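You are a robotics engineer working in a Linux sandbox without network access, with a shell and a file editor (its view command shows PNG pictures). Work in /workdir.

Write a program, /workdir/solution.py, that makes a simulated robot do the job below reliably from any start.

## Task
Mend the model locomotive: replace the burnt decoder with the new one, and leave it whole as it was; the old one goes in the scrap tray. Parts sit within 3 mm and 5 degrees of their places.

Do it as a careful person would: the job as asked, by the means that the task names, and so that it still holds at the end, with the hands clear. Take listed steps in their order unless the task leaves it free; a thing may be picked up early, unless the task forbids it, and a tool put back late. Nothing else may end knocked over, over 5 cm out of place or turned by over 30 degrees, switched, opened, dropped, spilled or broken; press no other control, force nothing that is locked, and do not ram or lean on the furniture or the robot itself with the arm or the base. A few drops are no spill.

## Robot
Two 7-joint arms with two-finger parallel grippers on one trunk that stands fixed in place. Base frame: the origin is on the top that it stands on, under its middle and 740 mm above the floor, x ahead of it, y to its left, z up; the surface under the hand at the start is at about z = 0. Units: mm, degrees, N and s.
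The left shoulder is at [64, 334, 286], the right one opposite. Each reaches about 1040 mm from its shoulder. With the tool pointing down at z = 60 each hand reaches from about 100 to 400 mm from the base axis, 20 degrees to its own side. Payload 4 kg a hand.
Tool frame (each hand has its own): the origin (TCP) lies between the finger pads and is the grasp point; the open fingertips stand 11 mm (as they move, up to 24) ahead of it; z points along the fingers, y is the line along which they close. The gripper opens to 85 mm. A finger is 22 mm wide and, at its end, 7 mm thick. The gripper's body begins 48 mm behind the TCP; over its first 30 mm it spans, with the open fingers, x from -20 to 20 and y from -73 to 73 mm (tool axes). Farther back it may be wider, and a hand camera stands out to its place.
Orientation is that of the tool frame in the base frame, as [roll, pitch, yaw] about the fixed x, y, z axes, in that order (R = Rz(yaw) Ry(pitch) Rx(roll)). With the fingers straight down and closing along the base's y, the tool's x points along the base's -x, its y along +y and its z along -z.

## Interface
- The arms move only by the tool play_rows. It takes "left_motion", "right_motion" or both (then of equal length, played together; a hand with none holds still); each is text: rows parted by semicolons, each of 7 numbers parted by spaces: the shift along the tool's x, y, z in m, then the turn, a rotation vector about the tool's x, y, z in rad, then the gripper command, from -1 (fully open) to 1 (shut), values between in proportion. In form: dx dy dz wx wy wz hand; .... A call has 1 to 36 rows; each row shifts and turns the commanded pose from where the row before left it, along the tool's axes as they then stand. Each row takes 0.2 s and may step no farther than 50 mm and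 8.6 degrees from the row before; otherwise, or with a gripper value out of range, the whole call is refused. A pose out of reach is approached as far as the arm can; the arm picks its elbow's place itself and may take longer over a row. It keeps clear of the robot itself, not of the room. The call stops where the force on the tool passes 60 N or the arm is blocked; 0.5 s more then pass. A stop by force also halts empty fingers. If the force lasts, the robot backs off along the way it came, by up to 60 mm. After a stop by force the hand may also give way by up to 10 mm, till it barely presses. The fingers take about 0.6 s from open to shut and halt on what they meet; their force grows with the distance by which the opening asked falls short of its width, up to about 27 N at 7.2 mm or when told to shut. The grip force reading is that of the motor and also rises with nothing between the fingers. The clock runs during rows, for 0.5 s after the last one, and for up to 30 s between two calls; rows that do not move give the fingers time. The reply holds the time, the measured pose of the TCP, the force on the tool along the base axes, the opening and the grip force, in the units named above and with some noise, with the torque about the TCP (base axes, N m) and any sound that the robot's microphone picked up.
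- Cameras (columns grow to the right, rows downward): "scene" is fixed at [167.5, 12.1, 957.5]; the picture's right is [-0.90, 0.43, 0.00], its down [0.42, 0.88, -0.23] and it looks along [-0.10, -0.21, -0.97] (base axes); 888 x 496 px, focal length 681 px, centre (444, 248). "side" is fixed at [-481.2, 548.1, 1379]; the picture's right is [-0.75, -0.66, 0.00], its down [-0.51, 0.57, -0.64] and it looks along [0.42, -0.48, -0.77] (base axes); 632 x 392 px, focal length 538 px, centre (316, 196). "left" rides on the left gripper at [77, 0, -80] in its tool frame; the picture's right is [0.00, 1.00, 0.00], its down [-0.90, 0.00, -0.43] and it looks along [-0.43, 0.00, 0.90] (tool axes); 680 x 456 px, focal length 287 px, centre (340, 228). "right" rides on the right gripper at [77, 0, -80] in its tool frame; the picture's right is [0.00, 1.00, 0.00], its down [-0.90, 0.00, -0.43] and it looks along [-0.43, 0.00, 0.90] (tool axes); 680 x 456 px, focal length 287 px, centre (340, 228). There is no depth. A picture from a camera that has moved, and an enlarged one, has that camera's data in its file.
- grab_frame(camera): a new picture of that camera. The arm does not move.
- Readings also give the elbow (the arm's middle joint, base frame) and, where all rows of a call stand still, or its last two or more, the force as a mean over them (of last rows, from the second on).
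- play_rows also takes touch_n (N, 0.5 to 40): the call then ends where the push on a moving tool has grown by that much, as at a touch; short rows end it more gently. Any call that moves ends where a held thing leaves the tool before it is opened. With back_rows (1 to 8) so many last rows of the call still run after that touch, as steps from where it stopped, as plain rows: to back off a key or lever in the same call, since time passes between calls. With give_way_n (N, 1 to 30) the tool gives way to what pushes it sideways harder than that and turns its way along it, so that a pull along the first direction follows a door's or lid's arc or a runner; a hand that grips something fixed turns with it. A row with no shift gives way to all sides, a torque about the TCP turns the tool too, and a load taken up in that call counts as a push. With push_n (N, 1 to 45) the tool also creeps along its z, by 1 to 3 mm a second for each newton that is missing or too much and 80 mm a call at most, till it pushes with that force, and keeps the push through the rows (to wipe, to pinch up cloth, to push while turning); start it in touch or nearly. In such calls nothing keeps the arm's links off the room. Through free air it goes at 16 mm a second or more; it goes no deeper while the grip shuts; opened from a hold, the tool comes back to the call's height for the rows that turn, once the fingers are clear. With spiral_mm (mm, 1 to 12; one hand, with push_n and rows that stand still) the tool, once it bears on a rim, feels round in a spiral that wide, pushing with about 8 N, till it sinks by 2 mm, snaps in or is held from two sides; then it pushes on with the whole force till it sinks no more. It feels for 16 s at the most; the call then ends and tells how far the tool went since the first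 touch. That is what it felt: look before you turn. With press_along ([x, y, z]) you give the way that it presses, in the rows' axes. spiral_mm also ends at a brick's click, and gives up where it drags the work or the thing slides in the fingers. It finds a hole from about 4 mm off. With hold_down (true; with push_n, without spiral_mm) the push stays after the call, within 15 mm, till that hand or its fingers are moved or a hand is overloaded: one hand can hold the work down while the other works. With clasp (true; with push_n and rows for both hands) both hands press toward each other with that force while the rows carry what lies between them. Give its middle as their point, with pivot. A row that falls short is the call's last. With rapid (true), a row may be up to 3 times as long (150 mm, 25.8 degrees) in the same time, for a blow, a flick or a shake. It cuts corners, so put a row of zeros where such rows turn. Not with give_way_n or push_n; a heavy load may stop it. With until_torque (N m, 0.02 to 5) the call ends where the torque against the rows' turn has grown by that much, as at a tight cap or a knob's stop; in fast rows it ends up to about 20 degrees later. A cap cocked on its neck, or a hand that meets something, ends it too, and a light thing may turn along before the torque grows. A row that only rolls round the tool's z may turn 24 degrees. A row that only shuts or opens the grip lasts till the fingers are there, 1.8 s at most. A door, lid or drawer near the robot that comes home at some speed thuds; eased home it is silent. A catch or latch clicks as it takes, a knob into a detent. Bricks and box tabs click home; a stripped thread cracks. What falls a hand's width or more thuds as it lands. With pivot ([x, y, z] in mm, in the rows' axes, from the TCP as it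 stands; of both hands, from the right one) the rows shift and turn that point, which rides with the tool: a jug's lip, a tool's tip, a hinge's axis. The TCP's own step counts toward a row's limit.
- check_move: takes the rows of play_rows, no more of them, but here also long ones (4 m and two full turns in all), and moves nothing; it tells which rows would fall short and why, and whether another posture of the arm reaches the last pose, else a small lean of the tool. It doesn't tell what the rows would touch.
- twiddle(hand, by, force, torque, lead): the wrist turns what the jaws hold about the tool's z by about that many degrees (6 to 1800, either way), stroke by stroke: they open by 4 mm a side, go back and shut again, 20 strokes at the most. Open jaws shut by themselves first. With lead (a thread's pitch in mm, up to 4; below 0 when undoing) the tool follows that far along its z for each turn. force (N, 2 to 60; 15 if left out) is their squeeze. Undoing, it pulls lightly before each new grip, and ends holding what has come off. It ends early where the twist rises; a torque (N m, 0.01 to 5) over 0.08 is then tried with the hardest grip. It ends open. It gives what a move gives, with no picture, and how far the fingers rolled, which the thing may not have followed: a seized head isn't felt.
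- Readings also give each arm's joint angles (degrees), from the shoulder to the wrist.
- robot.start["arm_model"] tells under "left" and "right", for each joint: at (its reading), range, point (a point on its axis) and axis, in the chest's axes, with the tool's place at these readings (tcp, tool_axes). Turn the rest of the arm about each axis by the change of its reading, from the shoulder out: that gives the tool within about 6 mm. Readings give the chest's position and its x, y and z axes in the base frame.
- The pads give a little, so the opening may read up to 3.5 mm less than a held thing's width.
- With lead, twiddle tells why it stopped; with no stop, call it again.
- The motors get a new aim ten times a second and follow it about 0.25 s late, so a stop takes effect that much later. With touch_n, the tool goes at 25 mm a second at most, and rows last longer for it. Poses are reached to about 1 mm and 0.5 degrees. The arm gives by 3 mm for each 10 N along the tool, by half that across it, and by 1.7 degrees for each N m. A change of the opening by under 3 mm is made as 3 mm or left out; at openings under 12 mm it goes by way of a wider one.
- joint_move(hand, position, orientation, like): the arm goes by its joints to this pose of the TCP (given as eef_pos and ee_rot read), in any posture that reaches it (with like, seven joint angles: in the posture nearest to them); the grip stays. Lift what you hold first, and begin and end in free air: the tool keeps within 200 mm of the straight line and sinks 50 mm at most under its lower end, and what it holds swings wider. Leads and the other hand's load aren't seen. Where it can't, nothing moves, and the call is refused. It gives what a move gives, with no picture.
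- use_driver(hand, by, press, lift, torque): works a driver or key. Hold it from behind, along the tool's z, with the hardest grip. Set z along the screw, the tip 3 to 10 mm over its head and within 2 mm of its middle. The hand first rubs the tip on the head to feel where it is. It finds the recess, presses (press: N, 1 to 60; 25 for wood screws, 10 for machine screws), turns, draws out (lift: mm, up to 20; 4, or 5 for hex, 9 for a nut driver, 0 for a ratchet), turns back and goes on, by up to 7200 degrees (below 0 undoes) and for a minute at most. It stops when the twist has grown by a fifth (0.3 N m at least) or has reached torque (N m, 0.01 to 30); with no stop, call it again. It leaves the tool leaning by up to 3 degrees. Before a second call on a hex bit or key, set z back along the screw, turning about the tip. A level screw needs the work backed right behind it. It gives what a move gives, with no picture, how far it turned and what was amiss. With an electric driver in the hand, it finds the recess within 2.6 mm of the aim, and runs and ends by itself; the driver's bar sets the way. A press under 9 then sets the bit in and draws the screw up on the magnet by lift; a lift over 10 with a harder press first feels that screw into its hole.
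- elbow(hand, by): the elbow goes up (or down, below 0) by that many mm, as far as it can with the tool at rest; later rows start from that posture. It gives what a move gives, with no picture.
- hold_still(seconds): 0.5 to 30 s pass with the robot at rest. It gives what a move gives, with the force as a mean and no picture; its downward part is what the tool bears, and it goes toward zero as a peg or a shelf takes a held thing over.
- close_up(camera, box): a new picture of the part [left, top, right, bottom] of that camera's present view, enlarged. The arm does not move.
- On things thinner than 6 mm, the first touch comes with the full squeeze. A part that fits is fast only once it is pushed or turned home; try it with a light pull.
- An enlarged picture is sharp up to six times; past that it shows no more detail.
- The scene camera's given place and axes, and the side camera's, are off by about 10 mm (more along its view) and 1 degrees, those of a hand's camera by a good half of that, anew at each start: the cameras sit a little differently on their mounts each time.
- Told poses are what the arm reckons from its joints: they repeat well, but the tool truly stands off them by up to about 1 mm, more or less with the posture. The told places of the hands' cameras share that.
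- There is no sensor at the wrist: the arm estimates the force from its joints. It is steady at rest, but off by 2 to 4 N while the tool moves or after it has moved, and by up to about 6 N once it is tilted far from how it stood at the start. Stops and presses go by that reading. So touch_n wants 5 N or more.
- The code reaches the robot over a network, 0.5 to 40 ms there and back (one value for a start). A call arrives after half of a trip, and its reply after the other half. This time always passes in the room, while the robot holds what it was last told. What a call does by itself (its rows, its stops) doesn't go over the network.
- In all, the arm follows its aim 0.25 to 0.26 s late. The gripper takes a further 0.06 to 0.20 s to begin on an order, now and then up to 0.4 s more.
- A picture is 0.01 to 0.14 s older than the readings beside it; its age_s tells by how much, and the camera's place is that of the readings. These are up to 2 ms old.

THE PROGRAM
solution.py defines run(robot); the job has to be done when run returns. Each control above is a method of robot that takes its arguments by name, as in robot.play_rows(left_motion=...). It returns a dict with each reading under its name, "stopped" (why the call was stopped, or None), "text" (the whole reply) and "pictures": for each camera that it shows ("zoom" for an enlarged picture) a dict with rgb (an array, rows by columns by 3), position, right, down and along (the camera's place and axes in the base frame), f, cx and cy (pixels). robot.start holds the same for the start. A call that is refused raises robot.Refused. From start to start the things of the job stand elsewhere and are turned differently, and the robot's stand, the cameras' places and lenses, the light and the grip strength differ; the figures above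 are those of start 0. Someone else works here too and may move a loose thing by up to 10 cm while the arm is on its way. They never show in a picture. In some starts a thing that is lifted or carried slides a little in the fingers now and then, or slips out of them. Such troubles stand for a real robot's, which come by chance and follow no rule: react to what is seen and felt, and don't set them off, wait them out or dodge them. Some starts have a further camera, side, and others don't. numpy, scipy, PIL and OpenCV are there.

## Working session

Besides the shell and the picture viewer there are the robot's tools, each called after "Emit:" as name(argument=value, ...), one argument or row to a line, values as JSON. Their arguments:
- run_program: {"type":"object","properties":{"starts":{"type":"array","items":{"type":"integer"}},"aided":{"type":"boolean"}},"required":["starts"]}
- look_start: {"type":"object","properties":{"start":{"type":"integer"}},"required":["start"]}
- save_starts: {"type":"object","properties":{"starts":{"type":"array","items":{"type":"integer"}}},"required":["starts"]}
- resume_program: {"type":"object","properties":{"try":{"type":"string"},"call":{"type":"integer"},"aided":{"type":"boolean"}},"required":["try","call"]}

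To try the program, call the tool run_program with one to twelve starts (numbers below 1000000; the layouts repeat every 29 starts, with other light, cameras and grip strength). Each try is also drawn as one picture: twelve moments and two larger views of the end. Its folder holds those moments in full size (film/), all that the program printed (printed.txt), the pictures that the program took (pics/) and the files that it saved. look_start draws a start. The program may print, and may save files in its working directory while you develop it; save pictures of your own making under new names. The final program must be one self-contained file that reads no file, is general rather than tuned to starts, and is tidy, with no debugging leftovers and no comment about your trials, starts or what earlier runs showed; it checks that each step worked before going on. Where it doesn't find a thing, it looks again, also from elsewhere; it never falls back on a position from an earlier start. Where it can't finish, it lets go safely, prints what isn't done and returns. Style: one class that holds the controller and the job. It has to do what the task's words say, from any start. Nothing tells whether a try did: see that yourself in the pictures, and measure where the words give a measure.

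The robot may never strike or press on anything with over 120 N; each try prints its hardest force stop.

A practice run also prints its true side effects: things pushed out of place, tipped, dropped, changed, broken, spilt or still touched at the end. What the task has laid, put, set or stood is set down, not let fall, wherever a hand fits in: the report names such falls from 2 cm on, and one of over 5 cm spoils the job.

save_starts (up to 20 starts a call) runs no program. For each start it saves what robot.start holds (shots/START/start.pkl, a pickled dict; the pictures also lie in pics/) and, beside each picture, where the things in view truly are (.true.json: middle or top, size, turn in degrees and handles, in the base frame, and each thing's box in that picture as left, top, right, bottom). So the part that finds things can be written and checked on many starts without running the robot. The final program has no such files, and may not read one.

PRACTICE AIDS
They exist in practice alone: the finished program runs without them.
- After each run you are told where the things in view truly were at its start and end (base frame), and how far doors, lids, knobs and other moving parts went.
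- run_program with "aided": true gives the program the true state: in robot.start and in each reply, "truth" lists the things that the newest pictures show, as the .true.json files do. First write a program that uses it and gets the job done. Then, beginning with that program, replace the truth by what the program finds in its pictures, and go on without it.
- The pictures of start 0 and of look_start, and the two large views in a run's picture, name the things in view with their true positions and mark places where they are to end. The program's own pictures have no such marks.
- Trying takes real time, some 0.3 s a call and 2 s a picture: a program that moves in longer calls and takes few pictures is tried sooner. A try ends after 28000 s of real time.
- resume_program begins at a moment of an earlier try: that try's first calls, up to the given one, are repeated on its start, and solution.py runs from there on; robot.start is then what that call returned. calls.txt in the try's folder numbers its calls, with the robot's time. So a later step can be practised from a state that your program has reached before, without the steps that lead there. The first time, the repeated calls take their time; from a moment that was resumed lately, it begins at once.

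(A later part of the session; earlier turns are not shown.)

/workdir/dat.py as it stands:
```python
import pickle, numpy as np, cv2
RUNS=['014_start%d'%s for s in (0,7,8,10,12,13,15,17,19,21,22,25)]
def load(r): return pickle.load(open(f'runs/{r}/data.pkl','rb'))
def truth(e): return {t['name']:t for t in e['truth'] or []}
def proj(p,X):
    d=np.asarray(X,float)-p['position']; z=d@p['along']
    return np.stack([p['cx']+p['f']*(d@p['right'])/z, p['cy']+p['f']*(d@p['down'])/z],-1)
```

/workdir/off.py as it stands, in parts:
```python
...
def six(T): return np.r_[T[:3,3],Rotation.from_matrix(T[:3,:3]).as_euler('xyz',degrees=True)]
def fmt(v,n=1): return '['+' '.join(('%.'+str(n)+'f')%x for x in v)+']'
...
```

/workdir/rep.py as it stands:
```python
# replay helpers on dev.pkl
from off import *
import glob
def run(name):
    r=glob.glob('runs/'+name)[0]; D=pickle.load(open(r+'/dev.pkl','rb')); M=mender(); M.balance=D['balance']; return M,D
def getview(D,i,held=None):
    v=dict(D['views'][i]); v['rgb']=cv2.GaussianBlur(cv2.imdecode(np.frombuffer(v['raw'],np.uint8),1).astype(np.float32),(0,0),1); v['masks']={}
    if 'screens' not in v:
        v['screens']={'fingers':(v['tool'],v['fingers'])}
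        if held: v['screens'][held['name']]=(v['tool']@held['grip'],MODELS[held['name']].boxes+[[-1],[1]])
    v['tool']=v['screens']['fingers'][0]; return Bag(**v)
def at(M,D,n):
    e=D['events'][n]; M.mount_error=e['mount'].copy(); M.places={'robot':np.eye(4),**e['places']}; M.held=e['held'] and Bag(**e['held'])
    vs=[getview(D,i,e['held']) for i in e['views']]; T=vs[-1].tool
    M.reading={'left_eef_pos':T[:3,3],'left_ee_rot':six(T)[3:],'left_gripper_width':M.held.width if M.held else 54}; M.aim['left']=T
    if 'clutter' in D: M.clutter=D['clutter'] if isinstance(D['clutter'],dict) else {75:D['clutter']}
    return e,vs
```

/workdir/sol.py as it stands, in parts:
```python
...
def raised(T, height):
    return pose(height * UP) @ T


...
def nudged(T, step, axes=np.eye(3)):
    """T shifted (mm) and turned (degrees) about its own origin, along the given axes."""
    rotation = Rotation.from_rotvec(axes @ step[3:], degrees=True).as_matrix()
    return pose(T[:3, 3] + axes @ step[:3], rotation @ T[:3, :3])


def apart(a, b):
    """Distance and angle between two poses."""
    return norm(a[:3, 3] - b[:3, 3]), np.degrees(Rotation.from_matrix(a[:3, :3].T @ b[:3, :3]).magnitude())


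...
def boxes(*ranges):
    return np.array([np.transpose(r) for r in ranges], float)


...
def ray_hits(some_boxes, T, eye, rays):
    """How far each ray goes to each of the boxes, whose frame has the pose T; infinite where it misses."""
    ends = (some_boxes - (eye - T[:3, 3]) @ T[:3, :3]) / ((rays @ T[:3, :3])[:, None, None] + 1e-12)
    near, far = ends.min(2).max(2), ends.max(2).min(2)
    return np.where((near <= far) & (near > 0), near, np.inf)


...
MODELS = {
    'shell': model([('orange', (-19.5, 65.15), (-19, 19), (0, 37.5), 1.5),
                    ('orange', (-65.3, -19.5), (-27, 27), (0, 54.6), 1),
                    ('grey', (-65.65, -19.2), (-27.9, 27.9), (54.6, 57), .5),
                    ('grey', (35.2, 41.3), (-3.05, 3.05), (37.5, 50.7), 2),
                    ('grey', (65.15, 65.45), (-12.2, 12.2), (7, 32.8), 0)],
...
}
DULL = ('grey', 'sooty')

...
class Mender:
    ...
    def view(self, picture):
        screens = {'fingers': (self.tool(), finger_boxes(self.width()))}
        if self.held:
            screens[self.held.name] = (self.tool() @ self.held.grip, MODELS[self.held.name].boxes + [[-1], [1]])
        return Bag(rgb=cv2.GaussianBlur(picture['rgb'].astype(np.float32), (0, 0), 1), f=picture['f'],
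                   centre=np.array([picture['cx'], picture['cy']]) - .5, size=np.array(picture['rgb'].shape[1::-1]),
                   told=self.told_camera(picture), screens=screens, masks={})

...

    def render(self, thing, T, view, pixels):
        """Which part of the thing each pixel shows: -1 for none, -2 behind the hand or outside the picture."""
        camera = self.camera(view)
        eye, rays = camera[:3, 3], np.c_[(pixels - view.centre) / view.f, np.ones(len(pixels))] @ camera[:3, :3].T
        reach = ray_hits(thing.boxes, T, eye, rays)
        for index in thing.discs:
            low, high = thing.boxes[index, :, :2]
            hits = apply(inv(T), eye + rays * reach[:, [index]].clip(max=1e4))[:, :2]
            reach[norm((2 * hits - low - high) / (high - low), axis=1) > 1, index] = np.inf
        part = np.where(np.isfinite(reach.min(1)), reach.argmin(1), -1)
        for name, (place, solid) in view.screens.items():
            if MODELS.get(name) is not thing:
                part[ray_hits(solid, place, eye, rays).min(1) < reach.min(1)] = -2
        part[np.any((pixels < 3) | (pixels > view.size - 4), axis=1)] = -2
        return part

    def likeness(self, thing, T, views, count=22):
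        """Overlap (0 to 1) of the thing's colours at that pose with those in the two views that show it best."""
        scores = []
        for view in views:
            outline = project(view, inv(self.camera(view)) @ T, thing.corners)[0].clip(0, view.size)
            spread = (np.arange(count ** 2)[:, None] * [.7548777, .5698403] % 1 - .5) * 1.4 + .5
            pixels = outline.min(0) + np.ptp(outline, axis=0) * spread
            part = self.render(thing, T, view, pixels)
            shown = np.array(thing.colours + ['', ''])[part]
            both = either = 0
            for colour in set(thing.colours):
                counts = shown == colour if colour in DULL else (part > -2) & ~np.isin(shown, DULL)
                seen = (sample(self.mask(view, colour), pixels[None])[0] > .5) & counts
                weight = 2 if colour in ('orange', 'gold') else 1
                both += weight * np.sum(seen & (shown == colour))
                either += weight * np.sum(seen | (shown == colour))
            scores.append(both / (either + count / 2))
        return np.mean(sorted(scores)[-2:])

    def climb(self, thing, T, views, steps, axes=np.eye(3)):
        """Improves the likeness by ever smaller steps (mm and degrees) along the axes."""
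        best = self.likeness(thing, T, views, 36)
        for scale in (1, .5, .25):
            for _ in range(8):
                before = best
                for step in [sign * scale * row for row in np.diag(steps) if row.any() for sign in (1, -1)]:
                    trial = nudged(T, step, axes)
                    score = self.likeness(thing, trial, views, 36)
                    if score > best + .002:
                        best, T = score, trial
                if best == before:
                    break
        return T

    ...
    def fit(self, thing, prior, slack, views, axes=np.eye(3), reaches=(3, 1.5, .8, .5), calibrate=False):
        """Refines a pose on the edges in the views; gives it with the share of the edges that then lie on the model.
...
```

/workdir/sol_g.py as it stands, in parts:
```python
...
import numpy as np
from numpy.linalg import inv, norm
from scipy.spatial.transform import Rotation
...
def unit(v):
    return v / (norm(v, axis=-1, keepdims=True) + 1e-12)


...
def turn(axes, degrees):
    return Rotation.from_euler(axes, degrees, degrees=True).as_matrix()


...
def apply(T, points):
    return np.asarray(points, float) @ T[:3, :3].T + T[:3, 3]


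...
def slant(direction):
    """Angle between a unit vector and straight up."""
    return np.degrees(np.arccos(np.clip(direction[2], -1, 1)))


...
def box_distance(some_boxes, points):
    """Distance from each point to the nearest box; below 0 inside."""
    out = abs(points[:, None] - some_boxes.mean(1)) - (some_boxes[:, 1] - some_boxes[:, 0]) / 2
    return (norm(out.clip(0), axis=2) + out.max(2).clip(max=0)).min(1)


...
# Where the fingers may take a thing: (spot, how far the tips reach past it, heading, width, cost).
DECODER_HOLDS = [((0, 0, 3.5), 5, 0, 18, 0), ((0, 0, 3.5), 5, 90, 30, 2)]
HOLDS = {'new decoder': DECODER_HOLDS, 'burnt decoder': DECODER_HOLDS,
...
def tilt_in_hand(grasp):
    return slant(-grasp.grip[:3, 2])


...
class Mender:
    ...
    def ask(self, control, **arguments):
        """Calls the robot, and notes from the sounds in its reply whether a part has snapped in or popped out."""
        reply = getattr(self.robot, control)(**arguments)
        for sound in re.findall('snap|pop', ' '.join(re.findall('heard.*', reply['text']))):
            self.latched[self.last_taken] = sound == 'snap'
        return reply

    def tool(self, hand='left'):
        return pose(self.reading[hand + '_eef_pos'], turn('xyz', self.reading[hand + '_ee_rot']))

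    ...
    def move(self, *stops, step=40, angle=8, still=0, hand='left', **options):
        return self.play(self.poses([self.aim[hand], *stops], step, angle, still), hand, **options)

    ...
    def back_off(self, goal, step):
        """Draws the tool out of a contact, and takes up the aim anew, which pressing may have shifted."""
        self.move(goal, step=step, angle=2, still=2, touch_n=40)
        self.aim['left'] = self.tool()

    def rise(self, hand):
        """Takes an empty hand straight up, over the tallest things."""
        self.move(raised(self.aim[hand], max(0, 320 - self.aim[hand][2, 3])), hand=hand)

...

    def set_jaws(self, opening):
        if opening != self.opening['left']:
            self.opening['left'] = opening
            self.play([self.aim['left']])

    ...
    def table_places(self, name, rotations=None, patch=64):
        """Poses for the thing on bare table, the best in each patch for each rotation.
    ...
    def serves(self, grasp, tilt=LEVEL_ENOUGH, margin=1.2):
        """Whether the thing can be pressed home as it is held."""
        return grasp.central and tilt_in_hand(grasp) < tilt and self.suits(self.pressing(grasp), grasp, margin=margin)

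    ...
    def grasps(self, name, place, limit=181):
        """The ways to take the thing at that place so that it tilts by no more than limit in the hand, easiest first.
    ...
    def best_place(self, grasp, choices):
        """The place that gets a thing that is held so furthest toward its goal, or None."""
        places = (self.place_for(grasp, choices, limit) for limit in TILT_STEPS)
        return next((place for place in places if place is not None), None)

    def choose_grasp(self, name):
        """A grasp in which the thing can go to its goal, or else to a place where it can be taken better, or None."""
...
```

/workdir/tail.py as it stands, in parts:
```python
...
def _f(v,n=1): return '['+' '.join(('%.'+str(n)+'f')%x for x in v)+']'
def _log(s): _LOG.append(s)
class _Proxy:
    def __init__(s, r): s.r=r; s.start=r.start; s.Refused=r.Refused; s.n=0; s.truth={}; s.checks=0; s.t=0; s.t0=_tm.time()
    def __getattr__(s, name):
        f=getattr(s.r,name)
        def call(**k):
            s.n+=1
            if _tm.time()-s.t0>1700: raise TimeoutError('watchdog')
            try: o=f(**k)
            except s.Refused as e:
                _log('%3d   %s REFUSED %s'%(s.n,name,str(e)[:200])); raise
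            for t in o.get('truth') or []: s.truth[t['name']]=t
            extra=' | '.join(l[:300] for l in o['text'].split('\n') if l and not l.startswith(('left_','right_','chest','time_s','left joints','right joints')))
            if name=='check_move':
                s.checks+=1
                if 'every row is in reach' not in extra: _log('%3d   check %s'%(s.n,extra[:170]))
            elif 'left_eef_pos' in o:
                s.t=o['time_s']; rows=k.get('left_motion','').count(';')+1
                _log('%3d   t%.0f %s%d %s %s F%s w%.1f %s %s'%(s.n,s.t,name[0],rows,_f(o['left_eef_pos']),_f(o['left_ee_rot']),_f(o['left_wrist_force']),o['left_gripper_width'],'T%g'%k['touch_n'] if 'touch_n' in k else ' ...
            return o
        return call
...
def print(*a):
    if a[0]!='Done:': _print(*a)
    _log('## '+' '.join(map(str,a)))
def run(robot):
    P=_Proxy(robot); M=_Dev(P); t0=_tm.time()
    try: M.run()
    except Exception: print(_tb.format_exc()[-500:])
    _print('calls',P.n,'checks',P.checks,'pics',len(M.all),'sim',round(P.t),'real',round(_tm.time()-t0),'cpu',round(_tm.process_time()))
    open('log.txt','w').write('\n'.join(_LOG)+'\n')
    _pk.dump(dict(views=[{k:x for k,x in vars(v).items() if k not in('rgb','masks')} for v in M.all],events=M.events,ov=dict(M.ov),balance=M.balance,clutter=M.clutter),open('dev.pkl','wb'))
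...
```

```bash
cd /workdir; sed -n 100,196p runs/062_start247/log.txt | cut -c1-200 | grep -v track; cat t41.py; cat off.py
```

```text
E25 search new decoder [45.6 -78.6 11.1 179.5 0.0 90.6] v[29, 30] like 0.75 cpu 11 truth [46.0, -77.0, 10.0] y90.0 t180
## pick new decoder w18 tool [46 -85 29 -179 20 -89]
154   t250 p1 [73.4 -92.2 112.9] [180.0 0.0 -89.7] F[-0.1 0.6 1.0] w29.5  
156   t251 p6 [45.3 -85.5 54.9] [-179.7 19.9 -89.1] F[0.9 -0.8 1.4] w29.5  
158   t252 p2 [45.2 -85.3 54.7] [180.0 19.7 -89.6] F[1.3 -0.5 1.2] w29.5  
159   t253 p2 [44.3 -84.6 53.3] [-179.9 19.7 -89.5] F[1.2 -0.1 1.7] w29.5  
160   t254 p2 [45.6 -84.5 53.1] [-179.9 19.7 -89.5] F[0.6 0.2 1.8] w29.5  
161   t256 p8 [45.2 -84.6 28.6] [-179.9 19.7 -89.5] F[0.0 0.1 3.0] w29.5 T7 
163   t257 p2 [44.8 -84.9 29.2] [-179.9 19.7 -89.5] F[0.3 0.7 1.6] w29.5  
164   t258 p2 [45.2 -84.5 28.7] [180.0 19.7 -89.5] F[0.1 0.9 1.3] w29.5  
165   t259 p1 [45.0 -84.6 28.8] [180.0 19.7 -89.5] F[0.0 0.8 1.4] w18.5  
166   t261 p5 [45.2 -84.7 58.6] [180.0 19.7 -89.5] F[1.4 0.5 0.1] w18.0  
E28 grip new decoder [45.5 -77.8 39.9 180.0 0.5 90.4] v[33] in hand [-0.2 -0.4 20.0 179.9 -20.2 -179.9] truth [45.0, -78.0, 40.0] y90.0 t180
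170   t267 p8 [87.1 -75.4 65.2] [180.0 20.3 -89.6] F[0.9 0.3 1.9] w18.0  
E29 grip new decoder [86.9 -69.2 47.1 -179.9 0.4 89.8] v[34] in hand [0.4 0.1 19.1 179.8 -20.7 -179.3] truth [87.0, -68.0, 47.0] y90.0 t179
172   t270 p3 [88.2 -75.4 59.0] [179.9 20.9 -89.1] F[0.3 0.4 1.6] w18.0  
173   t271 p2 [88.1 -75.4 59.2] [179.9 20.9 -89.2] F[0.2 0.4 1.6] w18.0  
174   t272 p2 [88.0 -73.8 58.1] [179.9 20.9 -89.1] F[0.1 -0.1 1.8] w18.0  
175   t274 p7 [87.2 -74.7 32.1] [179.9 21.0 -89.2] F[1.3 0.4 1.5] w18.0 T6 
176   t275 p5 [87.6 -75.4 28.9] [179.9 20.9 -89.2] F[1.0 1.1 2.5] w18.0 T6 
177   t277 p1 [87.6 -75.4 28.9] [179.9 20.9 -89.2] F[0.9 1.1 2.5] w24.7  
178   t279 p7 [87.8 -75.2 73.5] [179.9 20.9 -89.1] F[1.1 0.1 0.5] w24.7 T40 
179   t281 p1 [87.8 -75.2 73.5] [179.9 20.9 -89.1] F[1.0 0.1 0.6] w53.5  
182   t282 p6 [87.2 -65.9 111.1] [-179.9 -0.2 -89.1] F[1.6 -0.4 0.6] w53.5  
186   t286 p14 [87.5 -66.2 111.2] [179.8 0.0 0.6] F[0.0 -0.1 1.8] w53.5  
E30 search new decoder [87.8 -68.7 10.5 -178.6 0.0 90.4] v[35, 36] like 0.81 cpu 4 truth [88.0, -68.0, 10.0] y91.0 t180
## pick new decoder w18 tool [88 -75 29 178 20 -90]
196   t309 p1 [87.5 -66.2 111.2] [179.7 0.0 0.6] F[-0.1 -0.2 1.8] w29.5  
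198   t313 p17 [88.7 -75.1 53.7] [178.5 20.0 -90.1] F[0.9 0.2 1.7] w29.5  
200   t314 p2 [88.6 -75.0 53.7] [178.9 19.6 -89.5] F[0.8 -0.1 2.0] w29.5  
201   t316 p8 [88.5 -75.1 28.2] [178.9 19.7 -89.5] F[0.5 0.5 1.8] w29.5 T7 
203   t317 p2 [88.5 -75.2 28.4] [178.9 19.6 -89.5] F[0.5 0.4 1.9] w29.5  
204   t318 p2 [87.5 -74.7 28.5] [178.9 19.6 -89.5] F[0.4 -0.1 2.2] w29.5  
205   t319 p1 [87.8 -74.8 28.7] [179.3 20.0 -89.4] F[0.2 -0.6 1.9] w18.0  
206   t320 p6 [87.9 -75.3 59.0] [179.3 20.0 -89.4] F[2.2 -0.4 1.5] w18.0  
E33 grip new decoder [87.2 -69.2 40.9 -179.3 1.2 91.4] v[39] in hand [0.5 0.4 19.1 -179.8 -21.3 179.4] truth [88.0, -68.0, 40.0] y91.0 t180
210   t327 p10 [-1.4 -106.5 63.2] [-179.9 21.2 -105.4] F[1.5 -0.1 2.0] w18.0  
E34 grip new decoder [0.5 -100.7 44.0 -179.9 -0.5 75.2] v[40] in hand [1.3 -0.3 20.1 -179.5 -20.7 179.3] truth [1.0, -99.0, 43.0] y75.0 t178
212   t328 p2 [-1.6 -105.2 60.2] [-179.7 20.5 -105.9] F[2.3 -0.7 2.1] w18.0  
213   t330 p7 [-1.5 -105.8 32.9] [-179.7 20.5 -105.8] F[1.6 0.7 2.8] w18.0 T6 
214   t331 p5 [-1.5 -106.0 30.3] [-179.7 20.4 -105.9] F[1.5 1.0 5.2] w18.0 T6 
215   t332 p1 [-1.3 -105.8 29.3] [-179.7 20.5 -105.9] F[1.4 0.6 2.9] w24.7  
216   t335 p7 [-1.2 -106.2 74.3] [-179.7 20.4 -105.9] F[2.1 0.2 1.4] w24.7 T40 
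217   t336 p1 [-1.2 -106.2 74.3] [-179.7 20.4 -105.9] F[2.0 0.3 1.5] w53.5  
220   t338 p6 [38.1 -106.7 111.0] [-179.9 0.3 -105.6] F[0.1 -0.9 0.3] w53.5  
224   t341 p14 [37.7 -106.7 110.7] [-179.7 0.0 -15.7] F[-0.3 -0.3 1.4] w53.5  
E35 search new decoder [0.8 -100.1 11.2 179.3 -0.4 74.5] v[41, 42] like 0.72 cpu 11 truth [1.0, -99.0, 10.0] y74.0 t180
## pick new decoder w18 tool [-1 -106 29 -179 20 -105]
232   t368 p1 [37.7 -106.7 110.7] [-179.7 0.0 -15.7] F[-0.3 -0.4 1.4] w29.5  
234   t372 p17 [-1.6 -105.3 53.2] [-179.2 20.6 -104.8] F[2.2 0.2 1.6] w29.5  
236   t373 p2 [-1.8 -105.0 52.6] [-179.7 19.7 -105.4] F[1.7 0.1 1.9] w29.5  
237   t375 p8 [-1.4 -105.0 28.0] [-179.7 19.7 -105.4] F[2.1 0.7 3.2] w29.5 T7 
239   t376 p2 [-1.4 -105.0 28.3] [-179.2 19.5 -105.3] F[2.2 0.0 2.7] w29.5  
240   t377 p2 [-1.3 -105.9 28.5] [-179.3 19.5 -105.3] F[1.7 0.1 2.6] w29.5  
241   t378 p1 [-1.5 -106.0 29.3] [-179.3 19.5 -105.3] F[1.4 0.1 4.1] w18.0  
242   t380 p6 [-1.2 -106.2 59.3] [-179.2 19.5 -105.3] F[1.4 0.1 1.7] w18.0  
E38 grip new decoder [1.1 -100.1 40.4 179.4 0.9 74.4] v[45] in hand [0.2 -0.3 20.0 -179.9 -20.4 -180.0] truth [1.0, -99.0, 40.0] y75.0 t180
244   check left hand would fall short: row 9 (row 9: the arm would meet the other arm; short by 0.0 mm and 3.0 degrees; another posture of the arm reaches the last pose)
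245   check left hand would fall short: row 11 (row 11: the arm would meet the other arm; short by 0.0 mm and 3.0 degrees; another posture of the arm reaches the last pose)
248   t389 p17 [253.2 -1.0 64.9] [-179.9 20.6 -104.7] F[1.3 0.5 2.1] w18.0  
E39 grip new decoder [255.2 5.5 46.0 -180.0 -0.2 75.2] v[46] in hand [0.3 -0.2 20.1 -179.9 -20.4 -180.0] truth [255.0, 7.0, 46.0] y75.0 t179
250   t390 p2 [253.2 -0.9 59.9] [-179.9 20.6 -104.7] F[1.4 0.6 2.6] w18.0  
251   t391 p2 [254.0 -1.4 59.7] [-179.9 20.6 -104.7] F[1.5 0.7 1.9] w18.0  
252   t392 p2 [253.3 -2.3 59.7] [-179.9 20.6 -104.7] F[1.8 0.5 1.8] w18.0  
253   t393 p2 [254.0 -2.9 59.4] [-179.9 20.6 -104.7] F[1.7 0.4 1.8] w18.0  
254   t394 p7 [253.3 -0.7 32.6] [-179.9 20.6 -104.7] F[-0.5 0.1 3.3] w18.0 T6 
255   t396 p5 [253.1 -0.7 29.4] [-179.9 20.5 -104.7] F[-0.1 -0.2 4.0] w18.0 T6 
256   t397 p1 [253.0 -0.7 29.3] [-179.9 20.5 -104.7] F[0.0 -0.1 3.4] w24.7  
257   t400 p7 [253.4 -0.9 73.8] [-179.9 20.5 -104.7] F[0.6 -0.1 1.1] w24.7 T40 
258   t401 p1 [253.4 -0.9 73.7] [-179.9 20.5 -104.7] F[0.7 -0.1 1.1] w53.5  
261   t402 p6 [255.4 9.1 111.4] [-179.9 0.0 -104.8] F[0.2 -2.1 1.5] w53.5  
265   t406 p14 [255.7 8.8 111.0] [-179.6 0.0 -14.7] F[-0.2 -0.4 1.7] w53.5  
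E40 search new decoder [255.2 5.7 10.4 -179.8 0.2 75.5] v[47, 48] like 0.80 cpu 4 truth [255.0, 7.0, 10.0] y75.0 t180
## pick new decoder w18 tool [252 -8 25 -180 -50 75]
270   t419 p1 [255.7 8.8 111.0] [-179.7 0.0 -14.7] F[-0.1 -0.5 1.9] w29.5  
272   t425 p22 [251.4 -7.4 49.0] [-179.6 -49.7 75.4] F[1.9 1.2 4.4] w29.5  
274   t426 p2 [250.6 -8.3 50.3] [-179.7 -49.6 75.4] F[2.0 1.1 3.4] w29.5  
275   t428 p8 [251.3 -7.5 24.8] [-179.6 -49.7 75.4] F[2.5 0.8 3.0] w29.5 T7 
277   t429 p2 [250.9 -7.5 24.6] [180.0 -50.1 75.2] F[3.3 1.1 3.6] w29.5  
278   t430 p1 [251.0 -7.5 24.5] [180.0 -50.1 75.2] F[3.3 0.9 3.4] w18.0  
279   t432 p6 [251.2 -7.5 54.2] [180.0 -50.1 75.2] F[2.2 0.6 2.4] w18.0  
E43 grip new decoder [255.0 6.2 39.8 -179.9 0.0 75.3] v[51] in hand [-2.0 0.1 20.1 -179.8 -50.1 -0.1] truth [255.0, 7.0, 40.0] y75.0 t180
283   t446 p36 [90.4 -80.5 89.2] [179.9 2.6 -74.3] F[0.0 -0.1 1.5] w18.0  
284   t452 p28 [-22.6 -131.5 63.3] [179.9 40.0 -180.0] F[0.8 0.8 3.9] w18.0  
E44 grip new decoder [-5.3 -132.8 48.0 17.1 87.5 18.0] v[52] in hand [-3.4 -1.4 22.8 178.3 -52.3 1.1] truth [-7.0, -131.0, 48.0] y1.0 t89
286   t455 p3 [-24.3 -129.9 60.2] [-179.6 37.8 179.5] F[2.2 0.3 2.8] w18.0  
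287   t457 p7 [-24.6 -130.3 32.6] [-179.3 37.5 179.7] F[1.5 0.9 3.6] w18.0 T6 
288   t459 p5 [-24.6 -130.6 31.3] [-179.3 37.7 179.8] F[1.8 0.9 8.6] w18.0 T6 
289   t461 p1 [-24.6 -130.6 31.4] [-179.3 37.8 179.8] F[1.8 0.4 4.2] w24.7  
from rep import *
import warnings,sys; warnings.simplefilter('ignore')
from multiprocessing import Pool
def case(a):
    r,n,name,x,y,rest,yaw=a
    M,D=run(r); e,vs=at(M,D,n); M.overviews=[getview(D,i) for i in (0,1,2)]; M.held=None
    M.way=lambda *a,**k:True; M.latched={k:False for k in M.latched}
    P=resting(MODELS[name],turn('z',yaw)@MODELS[name].rests[rest],(x,y),0); M.places[name]=P
    if M.distance(apply(P,MODELS[name].points).clip([-1e3,-1e3,5]),{name}).min()<1: return None
    out='%s (%d,%d) rest%d yaw%d:'%(r[4:],x,y,rest,yaw); t=time.process_time()
    for i in range(6):
        g=M.choose_grasp(name)
        if g is None:
            try: tool,shift=M.choose_drag(name)
            except RuntimeError: out+=' STUCK'; break
            M.places[name]=pose(shift)@M.places[name]; out+=' drag'; continue
        out+=' g%d/%d'%(g.width,round(tilt_in_hand(g)))
        if M.serves(g): out+=' OK'; break
        p=M.best_place(g,M.table_places(name)); M.places[name]=p; out+='>%d'%round(slant(p[:3,2]))
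    return out+' cpu%d'%(time.process_time()-t)
if __name__=='__main__':
    rng=np.random.default_rng(int(sys.argv[1])); cases=[]
    for r in sys.argv[4:]:
        D=pickle.load(open('runs/'+r+'/dev.pkl','rb')); n=[i for i,e in enumerate(D['events']) if e['name']=='new decoder' and e['what']=='search' and 'shell' in e['places'] and e['places']['shell'][2,3]<20][0]
        name=sys.argv[2]
        for k in range(int(sys.argv[3])):
            cases.append((r,n,name,rng.uniform(60,300),rng.uniform(-300,40),rng.choice([3,4,5,5,6,7] if name!='shell' else [1,2,3,4]),rng.uniform(0,360)))
    with Pool(2) as p:
        for o in p.imap_unordered(case,cases):
            if o: print(o,flush=True)
# offline harness on the collected pictures
import sys, time, pickle, numpy as np, cv2
from dat import load, truth, RUNS
from sol import *
def six(T): return np.r_[T[:3,3],Rotation.from_matrix(T[:3,:3]).as_euler('xyz',degrees=True)]
def fmt(v,n=1): return '['+' '.join(('%.'+str(n)+'f')%x for x in v)+']'
START=pickle.load(open('shots/0/start.pkl','rb'))
def mender(): return Mender(Bag(start=START,Refused=ValueError))
def V(M,e): M.reading=e['o']; M.aim['left']=M.tool(); return M.view(e['pic'])
def draw(M,thing,T,view,reach=.6,label='',crop=True):
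    im=np.ascontiguousarray(view.rgb[:,:,::-1].clip(0,255).astype(np.uint8)); m=M.match_edges(thing,T,view,reach)
    local=inv(M.camera(view))@T; allp=project(view,local,thing.corners)[0]; k=1;o=np.zeros(2)
    if crop:
        lo,hi=allp.min(0).clip(0,view.size),allp.max(0).clip(0,view.size); c=(lo+hi)/2; k=max(1,min(4,(view.size/(hi-lo+60)).min())); o=c-view.size/k/2
    im=cv2.warpAffine(im,np.array([[k,0,-o[0]*k],[0,k,-o[1]*k]],float),(680,456),flags=cv2.INTER_CUBIC)
    P=lambda u:tuple(int(round(a*8)) for a in np.clip((u-o)*k,-3000,3000))
    for b in allp.reshape(-1,8,2):
        for i in range(8):
            for j in (1,2,4):
                if not i&j: cv2.line(im,P(b[i]),P(b[i|j]),(0,255,0),1,cv2.LINE_AA,3)
    if m:
        for p in m.pixels: cv2.circle(im,P(p),9,(255,0,255),-1,cv2.LINE_AA,3)
    cv2.putText(im,label,(5,20),0,.6,(0,255,255),2); return im
def sheet(a,cols=3,name='v/t.png',k=1):
    a=list(a)
    while len(a)%cols: a.append(a[0]*0)
    cv2.imwrite(name,cv2.resize(np.vstack([np.hstack(a[i:i+cols]) for i in range(0,len(a),cols)]),None,fx=k,fy=k,interpolation=cv2.INTER_AREA))
```

```bash
cd /workdir; cat > t60.py <<'E'
from rep import *
import warnings; warnings.simplefilter('ignore')
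M,D=run('062_start247'); name='new decoder'
for n in (25,30,35,40):
    e,vs=at(M,D,n); M.overviews=[getview(D,i) for i in (0,1,2)]; M.held=None; M.way=lambda *a,**k:True; M.latched={k:False for k in M.latched}
    M.places[name]=e['T']
    gs=M.grasps(name,e['T'])
    print(n,fmt(six(e['T'])),[(g.width,round(tilt_in_hand(g)),round(g.cost)) for g in gs])
print({k:fmt(six(v)) for k,v in M.places.items()})
ch=M.table_places(name)
im=np.zeros(GRID.shape[:2]+(3,),np.uint8)
im[...,1]=M.bare*120
for h,c in M.clutter.items(): im[...,2]+=np.uint8(c<1)*120
for k,p in M.places.items():
    d=box_distance(SOLIDS[k],apply(inv(p),np.insert(GRID.reshape(-1,2),2,10,axis=1))).reshape(GRID.shape[:2]); im[d<3,0]=255
cv2.imwrite('v/t.png',cv2.resize(im[::-1],None,fx=2,fy=2,interpolation=0))
E
python t60.py
```

```text
25 [45.6 -78.6 11.1 179.5 0.0 90.6] [(18, 160, 40), (18, 170, 44), (30, 150, 47), (30, 140, 48), (30, 150, 49), (30, 130, 49), (30, 140, 49), (30, 160, 53), (30, 160, 53)]
30 [87.8 -68.7 10.5 -178.6 0.0 90.4] [(30, 170, 36), (18, 160, 37), (30, 160, 37), (30, 150, 38), (30, 150, 40), (18, 170, 41), (30, 180, 42), (30, 140, 42), (30, 140, 42), (30, 160, 42), (30, 130, 44), (18, 180, 47), (30, 170, 49), (30, 170, 50)]
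35 [0.8 -100.1 11.2 179.3 -0.4 74.5] [(18, 160, 35), (18, 170, 36), (18, 150, 38), (18, 140, 43), (18, 180, 46), (30, 130, 47), (30, 150, 48), (30, 140, 49), (30, 150, 50)]
40 [255.2 5.7 10.4 -179.8 0.2 75.5] [(18, 180, 35), (18, 170, 35), (18, 180, 35), (18, 170, 35), (18, 160, 35), (18, 160, 36), (18, 150, 36), (18, 170, 39), (18, 150, 39), (18, 140, 41), (30, 160, 41), (18, 130, 42), (30, 140, 51)]
{'robot': '[0.0 0.0 0.0 0.0 0.0 0.0]', 'leaflet': '[310.0 -182.0 0.0 0.0 26.8 2.0]', 'chassis': '[179.9 -220.9 51.2 -0.2 -0.4 -90.0]', 'pad': '[160.0 -56.0 0.0 0.0 0.0 88.0]', 'tray': '[71.0 -165.6 0.0 0.0 0.0 81.4]', 'shell': '[143.8 27.1 0.1 0.0 0.3 -0.4]', 'burnt decoder': '[71.7 -165.6 14.0 0.5 0.2 -128.2]', 'new decoder': '[255.2 5.7 10.4 -179.8 0.2 75.5]'}
```

View /workdir/v/t.png

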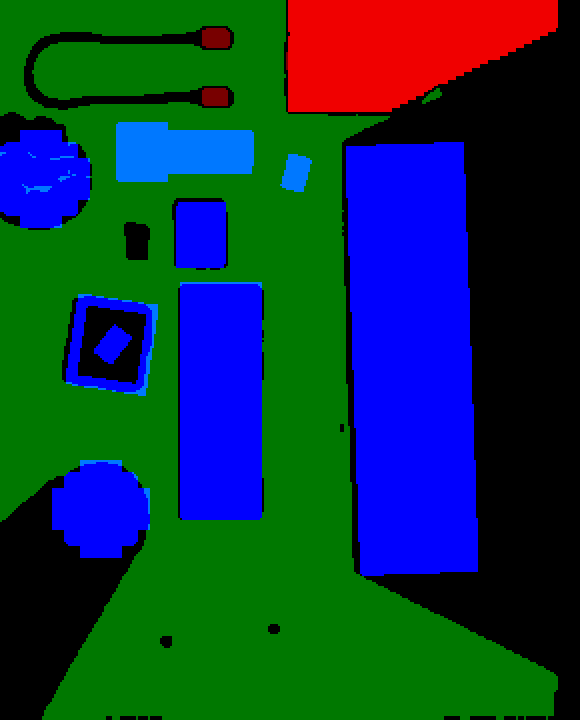

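```bash
cd /workdir; python - <<'E'
s=open('tail.py').read()
s=s.replace("""_log('%3d   t%.0f %s%d %s %s F%s w%.1f %s %s'%(s.n,s.t,name[0],rows,_f(o['left_eef_pos']),_f(o['left_ee_rot']),_f(o['left_wrist_force']),o['left_gripper_width'],""",
"""wr=np.array(o['left_eef_pos'])-310*turn('xyz',o['left_ee_rot'])[:,2]; u=unit(wr[:2]-[60,330]); el=np.array(o['left_elbow']); side=u[0]*(el[1]-330)-u[1]*(el[0]-60); s.sides=getattr(s,'sides',[])+[(side,el[2])]
                _log('%3d   t%.0f %s%d %s %s F%s w%.1f e%.0f/%.0f %s %s'%(s.n,s.t,name[0],rows,_f(o['left_eef_pos']),_f(o['left_ee_rot']),_f(o['left_wrist_force']),o['left_gripper_width'],side,el[2],""")
s=s.replace("""def __getattr__(s, name):
        f=getattr""","""def __getattr__(s, name):
        if name=='sides': raise AttributeError
        f=getattr""")
s=s.replace("'cpu',round(_tm.process_time()))","'cpu',round(_tm.process_time()),'elbow',np.min(P.sides[2:],0).round(),np.max(P.sides[2:],0).round())")
open('tail.py','w').write(s)
E
cat xp.sh; grep -n "^30[0-9] " runs/062_start247/calls.txt; cat > solution.py <<'E'
import numpy as np
from scipy.spatial.transform import Rotation
def run(robot):
    def show(o,t):
        print(t,o['left_joint angles'],o['left_elbow'],o['left_eef_pos'],o['left_ee_rot'],[l for l in o['text'].split('\n') if l and not l.startswith(('left_','right_','chest','time_s'))],o['time_s'])
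    show(robot.start,'start')
    show(robot.elbow(hand='left',by=100),'up100')
    show(robot.elbow(hand='left',by=300),'up300')
    show(robot.elbow(hand='left',by=300),'up300')
E
```

```text
#!/bin/sh
# xp.sh opening < body : a small experiment for resume_program
cd /workdir; cat sol.py > solution.py; { cat <<EOT

def run(robot):
    import pickle
    now=robot.start
    M=Mender(Bag(start=pickle.load(open('/workdir/shots/0/start.pkl','rb')),Refused=robot.Refused)); M.robot=robot
    M.reading=now; M.aim={h:M.tool(h) for h in M.aim}; M.opening['left']=$1; M.last_taken='shell'
    def show(tag=''):
        o=M.reading; print(tag,'t%.1f'%o['time_s'],o['left_eef_pos'],o['left_ee_rot'],'F',o['left_wrist_force'],'w',o['left_gripper_width'],re.findall('heard.*',o['text']))
    def go(tag,*a,**k):
        try: M.move(*a,**k)
        except RuntimeError as e: tag+=' ERR '+str(e)[:40]
        show(tag)
    def jaws(w): M.set_jaws(w); show('jaws %d'%w)
    def hold(s): M.reading=robot.hold_still(seconds=s); show('hold')
    A=M.aim['left']
EOT
sed 's/^/    /'; } >> solution.py; python -c "import solution" && echo built
300:300 470.6 s check_move
301:301 473.9 s play_rows
302:302 473.9 s close_up
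303:303 485.1 s check_move
304:304 486.5 s check_move
305:305 487.2 s check_move
306:306 487.3 s check_move
307:307 488.4 s play_rows
308:308 488.4 s check_move
309:309 493.1 s play_rows
```

Emit:
resume_program(
  try="062_start247",
  call=340,
  aided=true,
)

```text
start 247: the program ran to its end; ended at 539 s after 3 calls; force stops 0; side effects: none; picture: runs/064_start247/film.png
truly, at the start (base frame, mm): new decoder middle [98.0, -66.0, 10.0], turned 88.0 degrees; locomotive shell middle [180.0, -219.0, 79.0], turned -90.0 degrees; scrap top [70.0, -163.0, 4.0], turned -99.0 degrees; locomotive leaflet middle [406.0, -173.0, 133.0], turned -89.0 degrees; locomotive chassis middle [180.0, -220.0, 46.0], turned -90.0 degrees
truly, at the end (base frame, mm): new decoder middle [99.0, -45.0, 15.0], turned -15.0 degrees; locomotive shell middle [143.0, 29.0, 29.0], turned 0.0 degrees; burnt decoder middle [72.0, -164.0, 14.0], turned -128.0 degrees; scrap top [70.0, -163.0, 4.0], turned -99.0 degrees; antistatic pad middle [160.0, -55.0, 6.0], turned -90.0 degrees; scrap tray middle [70.0, -163.0, 11.0], turned -99.0 degrees; locomotive chassis middle [180.0, -220.0, 46.0], turned -90.0 degrees; blue plug middle [178.0, 80.0, 7.0], turned -90.0 degrees; blue lead middle [65.0, 109.0, 3.0]; blue plug middle [178.0, 138.0, 7.0], turned -90.0 degrees; yellow plug middle [176.0, 204.0, 7.0], turned -90.0 degrees; locomotive leaflet middle [406.0, -173.0, 133.0], turned -89.0 degrees; yellow lead middle [65.0, 233.0, 3.0]
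start [37.2, 60.8, -85.3, 110.1, 63.7, 76.2, 6.5] [357.0, 119.0, 497.0] [110.1, -65.2, 118.9] [-179.8, -0.2, -149.4] ["left joints allow a turn about the tool's z of: [180.0, -280.0]"] 533.9
up100 [42.2, 43.8, -63.8, 110.2, 47.7, 57.4, 21.1] [279.1, 143.9, 593.3] [109.9, -65.5, 119.1] [-179.7, -0.1, -149.4] [] 535.5
up300 [72.5, 27.4, -13.9, 111.2, 9.5, 42.3, 57.6] [123.1, 148.2, 660.1] [109.3, -65.4, 119.2] [-179.9, -0.1, -149.5] ['left hand out of reach, approached as far as the arm can: row 1'] 537.8
up300 [72.5, 27.4, -14.0, 111.2, 9.5, 42.3, 57.5] [123.1, 148.2, 660.1] [109.5, -65.5, 119.2] [-179.8, -0.1, -149.5] ['left hand out of reach, approached as far as the arm can: row 1'] 538.6
```

```bash
cd /workdir; python - <<'E'
s=open('sol.py').read()
s=s.replace('''    def set_jaws(self, opening):''','''    def raise_elbow(self):
        """Lifts the left elbow if it has swung out to the side, where the arm might lean on things."""
        wrist, elbow = apply(self.tool(), [0, 0, -310])[:2], self.reading['left_elbow'][:2]
        if abs(det([unit(wrist - self.shoulder), elbow - self.shoulder])) > 130:
            self.reading = self.ask('elbow', hand='left', by=300)

    def set_jaws(self, opening):''')
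s=s.replace("from numpy.linalg import inv, norm","from numpy.linalg import det, inv, norm")
s=s.replace('''            self.aim['left'] = self.tool()
            self.move(goal, still=1)

''','''            self.aim['left'] = self.tool()
            self.move(goal, still=1)
        self.raise_elbow()

''')
s=s.replace("DECODER_HOLDS = [((0, 0, 3.5), 5, 0, 18, 0), ((0, 0, 3.5), 5, 90, 30, 2)]","DECODER_HOLDS = [((0, 0, 3.5), 5, 0, 18, 0), ((0, 0, 3.5), 5, 90, 30, 2), ((0, 0, 3.5), 0, 90, 30, 5)]")
open('sol.py','w').write(s)
E
diff sol.py sol_g.py; cat > t61.py <<'E'
from rep import *
import warnings; warnings.simplefilter('ignore')
M,D=run('062_start247'); name='new decoder'
for n in (25,30,35,40,45,50,75):
    e,vs=at(M,D,n); M.overviews=[getview(D,i) for i in (0,1,2)]; M.held=None; M.way=lambda *a,**k:True; M.latched={k:False for k in M.latched}
    M.places[name]=e['T']; out='%d %s'%(n,fmt(six(e['T']),0)); t=time.process_time()
    for i in range(6):
        g=M.choose_grasp(name)
        if g is None: out+=' none'; break
        out+=' g%d/%d'%(g.width,round(tilt_in_hand(g)))
        if M.serves(g): out+=' OK'; break
        p=M.best_place(g,M.table_places(name)); M.places[name]=p; out+='>%d@%s'%(round(slant(p[:3,2])),fmt(p[:2,3],0))
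    print(out,'cpu%d'%(time.process_time()-t),flush=True)
E
python t61.py
```

```text
13c13
< from numpy.linalg import det, inv, norm
---
> from numpy.linalg import inv, norm
183c183
< DECODER_HOLDS = [((0, 0, 3.5), 5, 0, 18, 0), ((0, 0, 3.5), 5, 90, 30, 2), ((0, 0, 3.5), 0, 90, 30, 5)]
---
> DECODER_HOLDS = [((0, 0, 3.5), 5, 0, 18, 0), ((0, 0, 3.5), 5, 90, 30, 2)]
391,396d390
<     def raise_elbow(self):
<         """Lifts the left elbow if it has swung out to the side, where the arm might lean on things."""
<         wrist, elbow = apply(self.tool(), [0, 0, -310])[:2], self.reading['left_elbow'][:2]
<         if abs(det([unit(wrist - self.shoulder), elbow - self.shoulder])) > 130:
<             self.reading = self.ask('elbow', hand='left', by=300)
< 
471d464
<         self.raise_elbow()
25 [46 -79 11 180 0 91] g30/130>90@[-8 -132] g30/60>42@[232 -52] g30/20 OK cpu18
30 [88 -69 10 -179 0 90] g30/160>180@[240 -52] g18/130>90@[-8 -132] g18/50>0@[240 -52] g18/0 OK cpu55
35 [1 -100 11 179 -0 75] g18/140>90@[-8 -132] g18/40>0@[-0 -100] g18/20 OK cpu18
40 [255 6 10 -180 0 76] g18/130>90@[-8 -132] g18/50>0@[240 -52] g18/0 OK cpu23
45 [-10 -132 16 -151 89 -152] g18/40>0@[0 -100] g18/20 OK cpu9
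50 [98 -46 16 -175 89 169] g18/50>0@[32 108] g18/20 OK cpu9
75 [284 -26 11 179 -0 -169] g18/140>90@[-8 -132] g18/40>0@[0 -100] g18/10 OK cpu19
```

```bash
cd /workdir; cat t43.py | head -50; python - <<'E'
s=open('sol.py').read()
old=s[s.index("    def render(self"):s.index("    def climb(self")]
new='''    def render(self, thing, T, view, pixels, steep=0):
        """Which part of the thing each pixel shows: -1 for none, -2 behind the hand or outside the picture.

        A face that is seen at a glancing angle, whose sine is under steep, mirrors its surroundings and gets -2 too.
        """
        camera = self.camera(view)
        eye, rays = camera[:3, 3], np.c_[(pixels - view.centre) / view.f, np.ones(len(pixels))] @ camera[:3, :3].T
        reach = ray_hits(thing.boxes, T, eye, rays)
        for index in thing.discs:
            low, high = thing.boxes[index, :, :2]
            hits = apply(inv(T), eye + rays * reach[:, [index]].clip(max=1e4))[:, :2]
            reach[norm((2 * hits - low - high) / (high - low), axis=1) > 1, index] = np.inf
        part = np.where(np.isfinite(reach.min(1)), reach.argmin(1), -1)
        if steep:
            hits = apply(inv(T), eye + rays * reach.min(1, keepdims=True).clip(max=1e4))
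            faces = abs(thing.boxes[part] - hits[:, None]).min(1).argmin(1)
            part[(part >= 0) & (abs(np.sum(unit(rays) * T[:3, faces].T, 1)) < steep)] = -2
        for name, (place, solid) in view.screens.items():
            if MODELS.get(name) is not thing:
                part[ray_hits(solid, place, eye, rays).min(1) < reach.min(1)] = -2
        part[np.any((pixels < 3) | (pixels > view.size - 4), axis=1)] = -2
        return part

'''+old[old.index("    def likeness"):].replace("self.render(thing, T, view, pixels)","self.render(thing, T, view, pixels, STEEP[0])")
s=s.replace(old,new).replace("DULL = (","STEEP = [0]\nDULL = (")
open('solx.py','w').write(s)
E
cat > t62.py <<'E'
import sys, solx; sys.modules['sol']=solx
from rep import *
import warnings; warnings.simplefilter('ignore')
M,D=run('062_start247')
for n in (48,53,58,63):
  for steep in (0,.3,.4,.5):
    solx.STEEP[0]=steep
    e,vs=at(M,D,n); thing=MODELS[e['name']]; tool=vs[0].tool; prior=tool@e['held']['first_grip']; axes=tool[:3,:3]; size=thing.size; views=vs
    fits = [M.fit(thing, prior, [.05] * 6, views, axes, (.8,)), M.fit(thing, prior, [1, 1, 1, .7, 1.5, .7], views, axes, (1.5, .8, .5))]
    for sag, tilt in product((0, size / 6), (0, -12, 12, -25, 25)):
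        T = nudged(raised(prior, -sag), [0, 0, 0, 0, tilt, 0], axes)
        T = M.climb(thing, T, views, [size / 12, 0, size / 12, 0, size / 20, 0], axes)
        T, _ = M.fit(thing, T, [5, 1, 5, .7, 8, .7], views, axes)
        fits.append(M.fit(thing, T, [5, 1, 5, .7, 8, .7], views, axes, (1.5, .8, .5)))
    print(n,steep,' '.join('%.0f/%.0f:%.2f+%.2f'%(*apart(T,prior),M.likeness(thing,T,views,40),sh) for T,sh in fits))
E
python t62.py
```

```text
from rep import *
import warnings; warnings.simplefilter('ignore')
M,D=run('048_start13')
e,vs=at(M,D,24); P=e['T']
M.overviews=[getview(D,i) for i in (0,1,2)]
M.latched={k:False for k in M.latched}
name='shell'; M.places[name]=P; ch=[c for c in M.table_places(name) if slant(c[1][:3,2])>150]
ch.sort(key=lambda c:c[0])
for c,p in ch[:40:4]:
    out=[]
    for way in fitting_grasps(name):
        tool=p@inv(way.grip)
        if tilt_in_hand(way)<145 and slant(-tool[:3,2])<52:
            g=Bag(name=name,grip=way.grip,width=way.width)
            out.append('%d/%d c%.0f s%d'%(round(tilt_in_hand(way)),round(slant(-tool[:3,2])),M.clearance(tool,45,{name}),M.in_sight(name,p,apply(p,way.spot),tool)))
    print(round(c),np.round(six(p)),out)
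48 0 0/0:0.62+0.03 3/2:0.65+0.44 10/10:0.84+0.66 5/1:0.67+0.44 4/18:0.89+0.95 5/1:0.66+0.44 4/18:0.89+0.95 10/10:0.84+0.66 5/1:0.67+0.44 5/1:0.66+0.42 5/1:0.67+0.44 4/18:0.89+0.95
48 0.3 0/0:0.76+0.03 3/2:0.88+0.44 5/1:0.89+0.44 5/1:0.89+0.44 4/18:0.89+0.95 5/1:0.88+0.44 4/18:0.89+0.81 5/1:0.89+0.44 5/1:0.89+0.44 5/1:0.88+0.42 5/1:0.88+0.42 4/18:0.89+0.95
48 0.4 0/0:0.76+0.03 3/2:0.88+0.44 5/1:0.89+0.44 5/1:0.89+0.44 4/18:0.89+0.95 5/1:0.88+0.44 4/18:0.89+0.81 5/1:0.89+0.44 5/1:0.89+0.44 5/1:0.88+0.42 5/1:0.89+0.44 4/18:0.89+0.95
48 0.5 0/0:0.76+0.03 3/2:0.88+0.44 5/1:0.89+0.44 5/1:0.89+0.44 4/18:0.89+0.95 5/1:0.88+0.44 4/18:0.89+0.81 5/1:0.89+0.44 5/1:0.89+0.44 5/1:0.88+0.42 5/1:0.88+0.42 4/18:0.89+0.95
53 0 0/0:0.58+0.35 4/1:0.61+0.45 9/10:0.75+0.57 5/1:0.60+0.45 4/18:0.75+0.83 5/1:0.60+0.45 5/18:0.72+0.62 9/10:0.76+0.58 5/1:0.60+0.45 4/18:0.75+0.82 5/1:0.61+0.44 4/18:0.75+0.82
53 0.3 0/0:0.72+0.35 4/1:0.76+0.45 5/1:0.76+0.45 5/1:0.76+0.45 9/10:0.75+0.57 5/1:0.76+0.45 5/18:0.72+0.62 5/1:0.76+0.45 5/1:0.76+0.45 9/10:0.75+0.57 5/1:0.75+0.44 4/18:0.75+0.82
53 0.4 0/0:0.72+0.35 4/1:0.76+0.45 5/1:0.76+0.45 2/7:0.73+0.33 9/10:0.75+0.57 2/6:0.75+0.33 5/18:0.72+0.62 5/1:0.76+0.45 5/1:0.76+0.45 9/10:0.75+0.57 5/1:0.75+0.44 4/18:0.75+0.82
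53 0.5 0/0:0.72+0.35 4/1:0.76+0.45 5/1:0.76+0.45 4/11:0.72+0.33 9/10:0.75+0.57 2/8:0.73+0.33 5/18:0.72+0.62 5/1:0.76+0.45 5/1:0.76+0.45 9/10:0.75+0.57 5/1:0.75+0.44 4/18:0.75+0.82
58 0 0/0:0.64+0.33 3/1:0.66+0.49 4/1:0.66+0.49 5/1:0.65+0.45 4/18:0.74+0.83 9/20:0.50+0.17 4/18:0.74+0.83 4/1:0.66+0.49 5/1:0.65+0.44 4/18:0.74+0.83 4/1:0.66+0.49 4/18:0.74+0.83
58 0.3 0/0:0.75+0.33 3/1:0.79+0.49 4/1:0.79+0.49 4/1:0.79+0.49 4/18:0.74+0.82 9/20:0.50+0.17 4/18:0.75+0.82 5/1:0.77+0.45 4/1:0.79+0.49 4/18:0.74+0.83 4/1:0.79+0.49 4/18:0.74+0.83
58 0.4 0/0:0.75+0.33 3/1:0.79+0.49 4/1:0.79+0.49 3/8:0.78+0.33 4/18:0.74+0.82 9/20:0.50+0.17 4/18:0.75+0.82 5/1:0.77+0.45 4/1:0.79+0.49 4/18:0.74+0.83 4/1:0.79+0.49 4/18:0.74+0.83
58 0.5 0/0:0.75+0.33 3/1:0.79+0.49 4/1:0.79+0.49 4/9:0.76+0.34 4/18:0.74+0.82 3/8:0.77+0.33 4/18:0.75+0.82 5/1:0.77+0.45 2/5:0.78+0.35 4/18:0.74+0.83 4/1:0.79+0.49 4/18:0.74+0.83
63 0 0/0:0.58+0.30 4/1:0.61+0.46 5/0:0.61+0.46 4/1:0.60+0.46 4/18:0.78+0.80 20/8:0.60+0.28 4/18:0.75+0.79 4/18:0.79+0.80 4/1:0.60+0.45 4/18:0.79+0.80 5/0:0.61+0.45 4/18:0.79+0.80
63 0.3 0/0:0.72+0.30 4/1:0.76+0.46 5/0:0.74+0.46 5/0:0.75+0.46 4/18:0.79+0.79 20/8:0.63+0.28 4/18:0.79+0.80 4/1:0.77+0.45 4/1:0.77+0.45 4/18:0.79+0.80 5/0:0.74+0.45 4/18:0.79+0.79
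63 0.4 0/0:0.72+0.30 4/1:0.76+0.46 5/0:0.74+0.46 5/0:0.75+0.46 4/18:0.79+0.79 20/8:0.77+0.28 4/18:0.79+0.80 4/1:0.77+0.45 4/1:0.77+0.45 4/18:0.79+0.80 4/1:0.77+0.45 4/18:0.79+0.79
63 0.5 0/0:0.72+0.30 4/1:0.76+0.46 5/0:0.74+0.46 4/10:0.75+0.34 4/18:0.79+0.79 5/0:0.74+0.46 4/18:0.79+0.80 4/1:0.77+0.45 4/1:0.77+0.45 4/18:0.79+0.80 4/1:0.77+0.47 4/18:0.79+0.79
```

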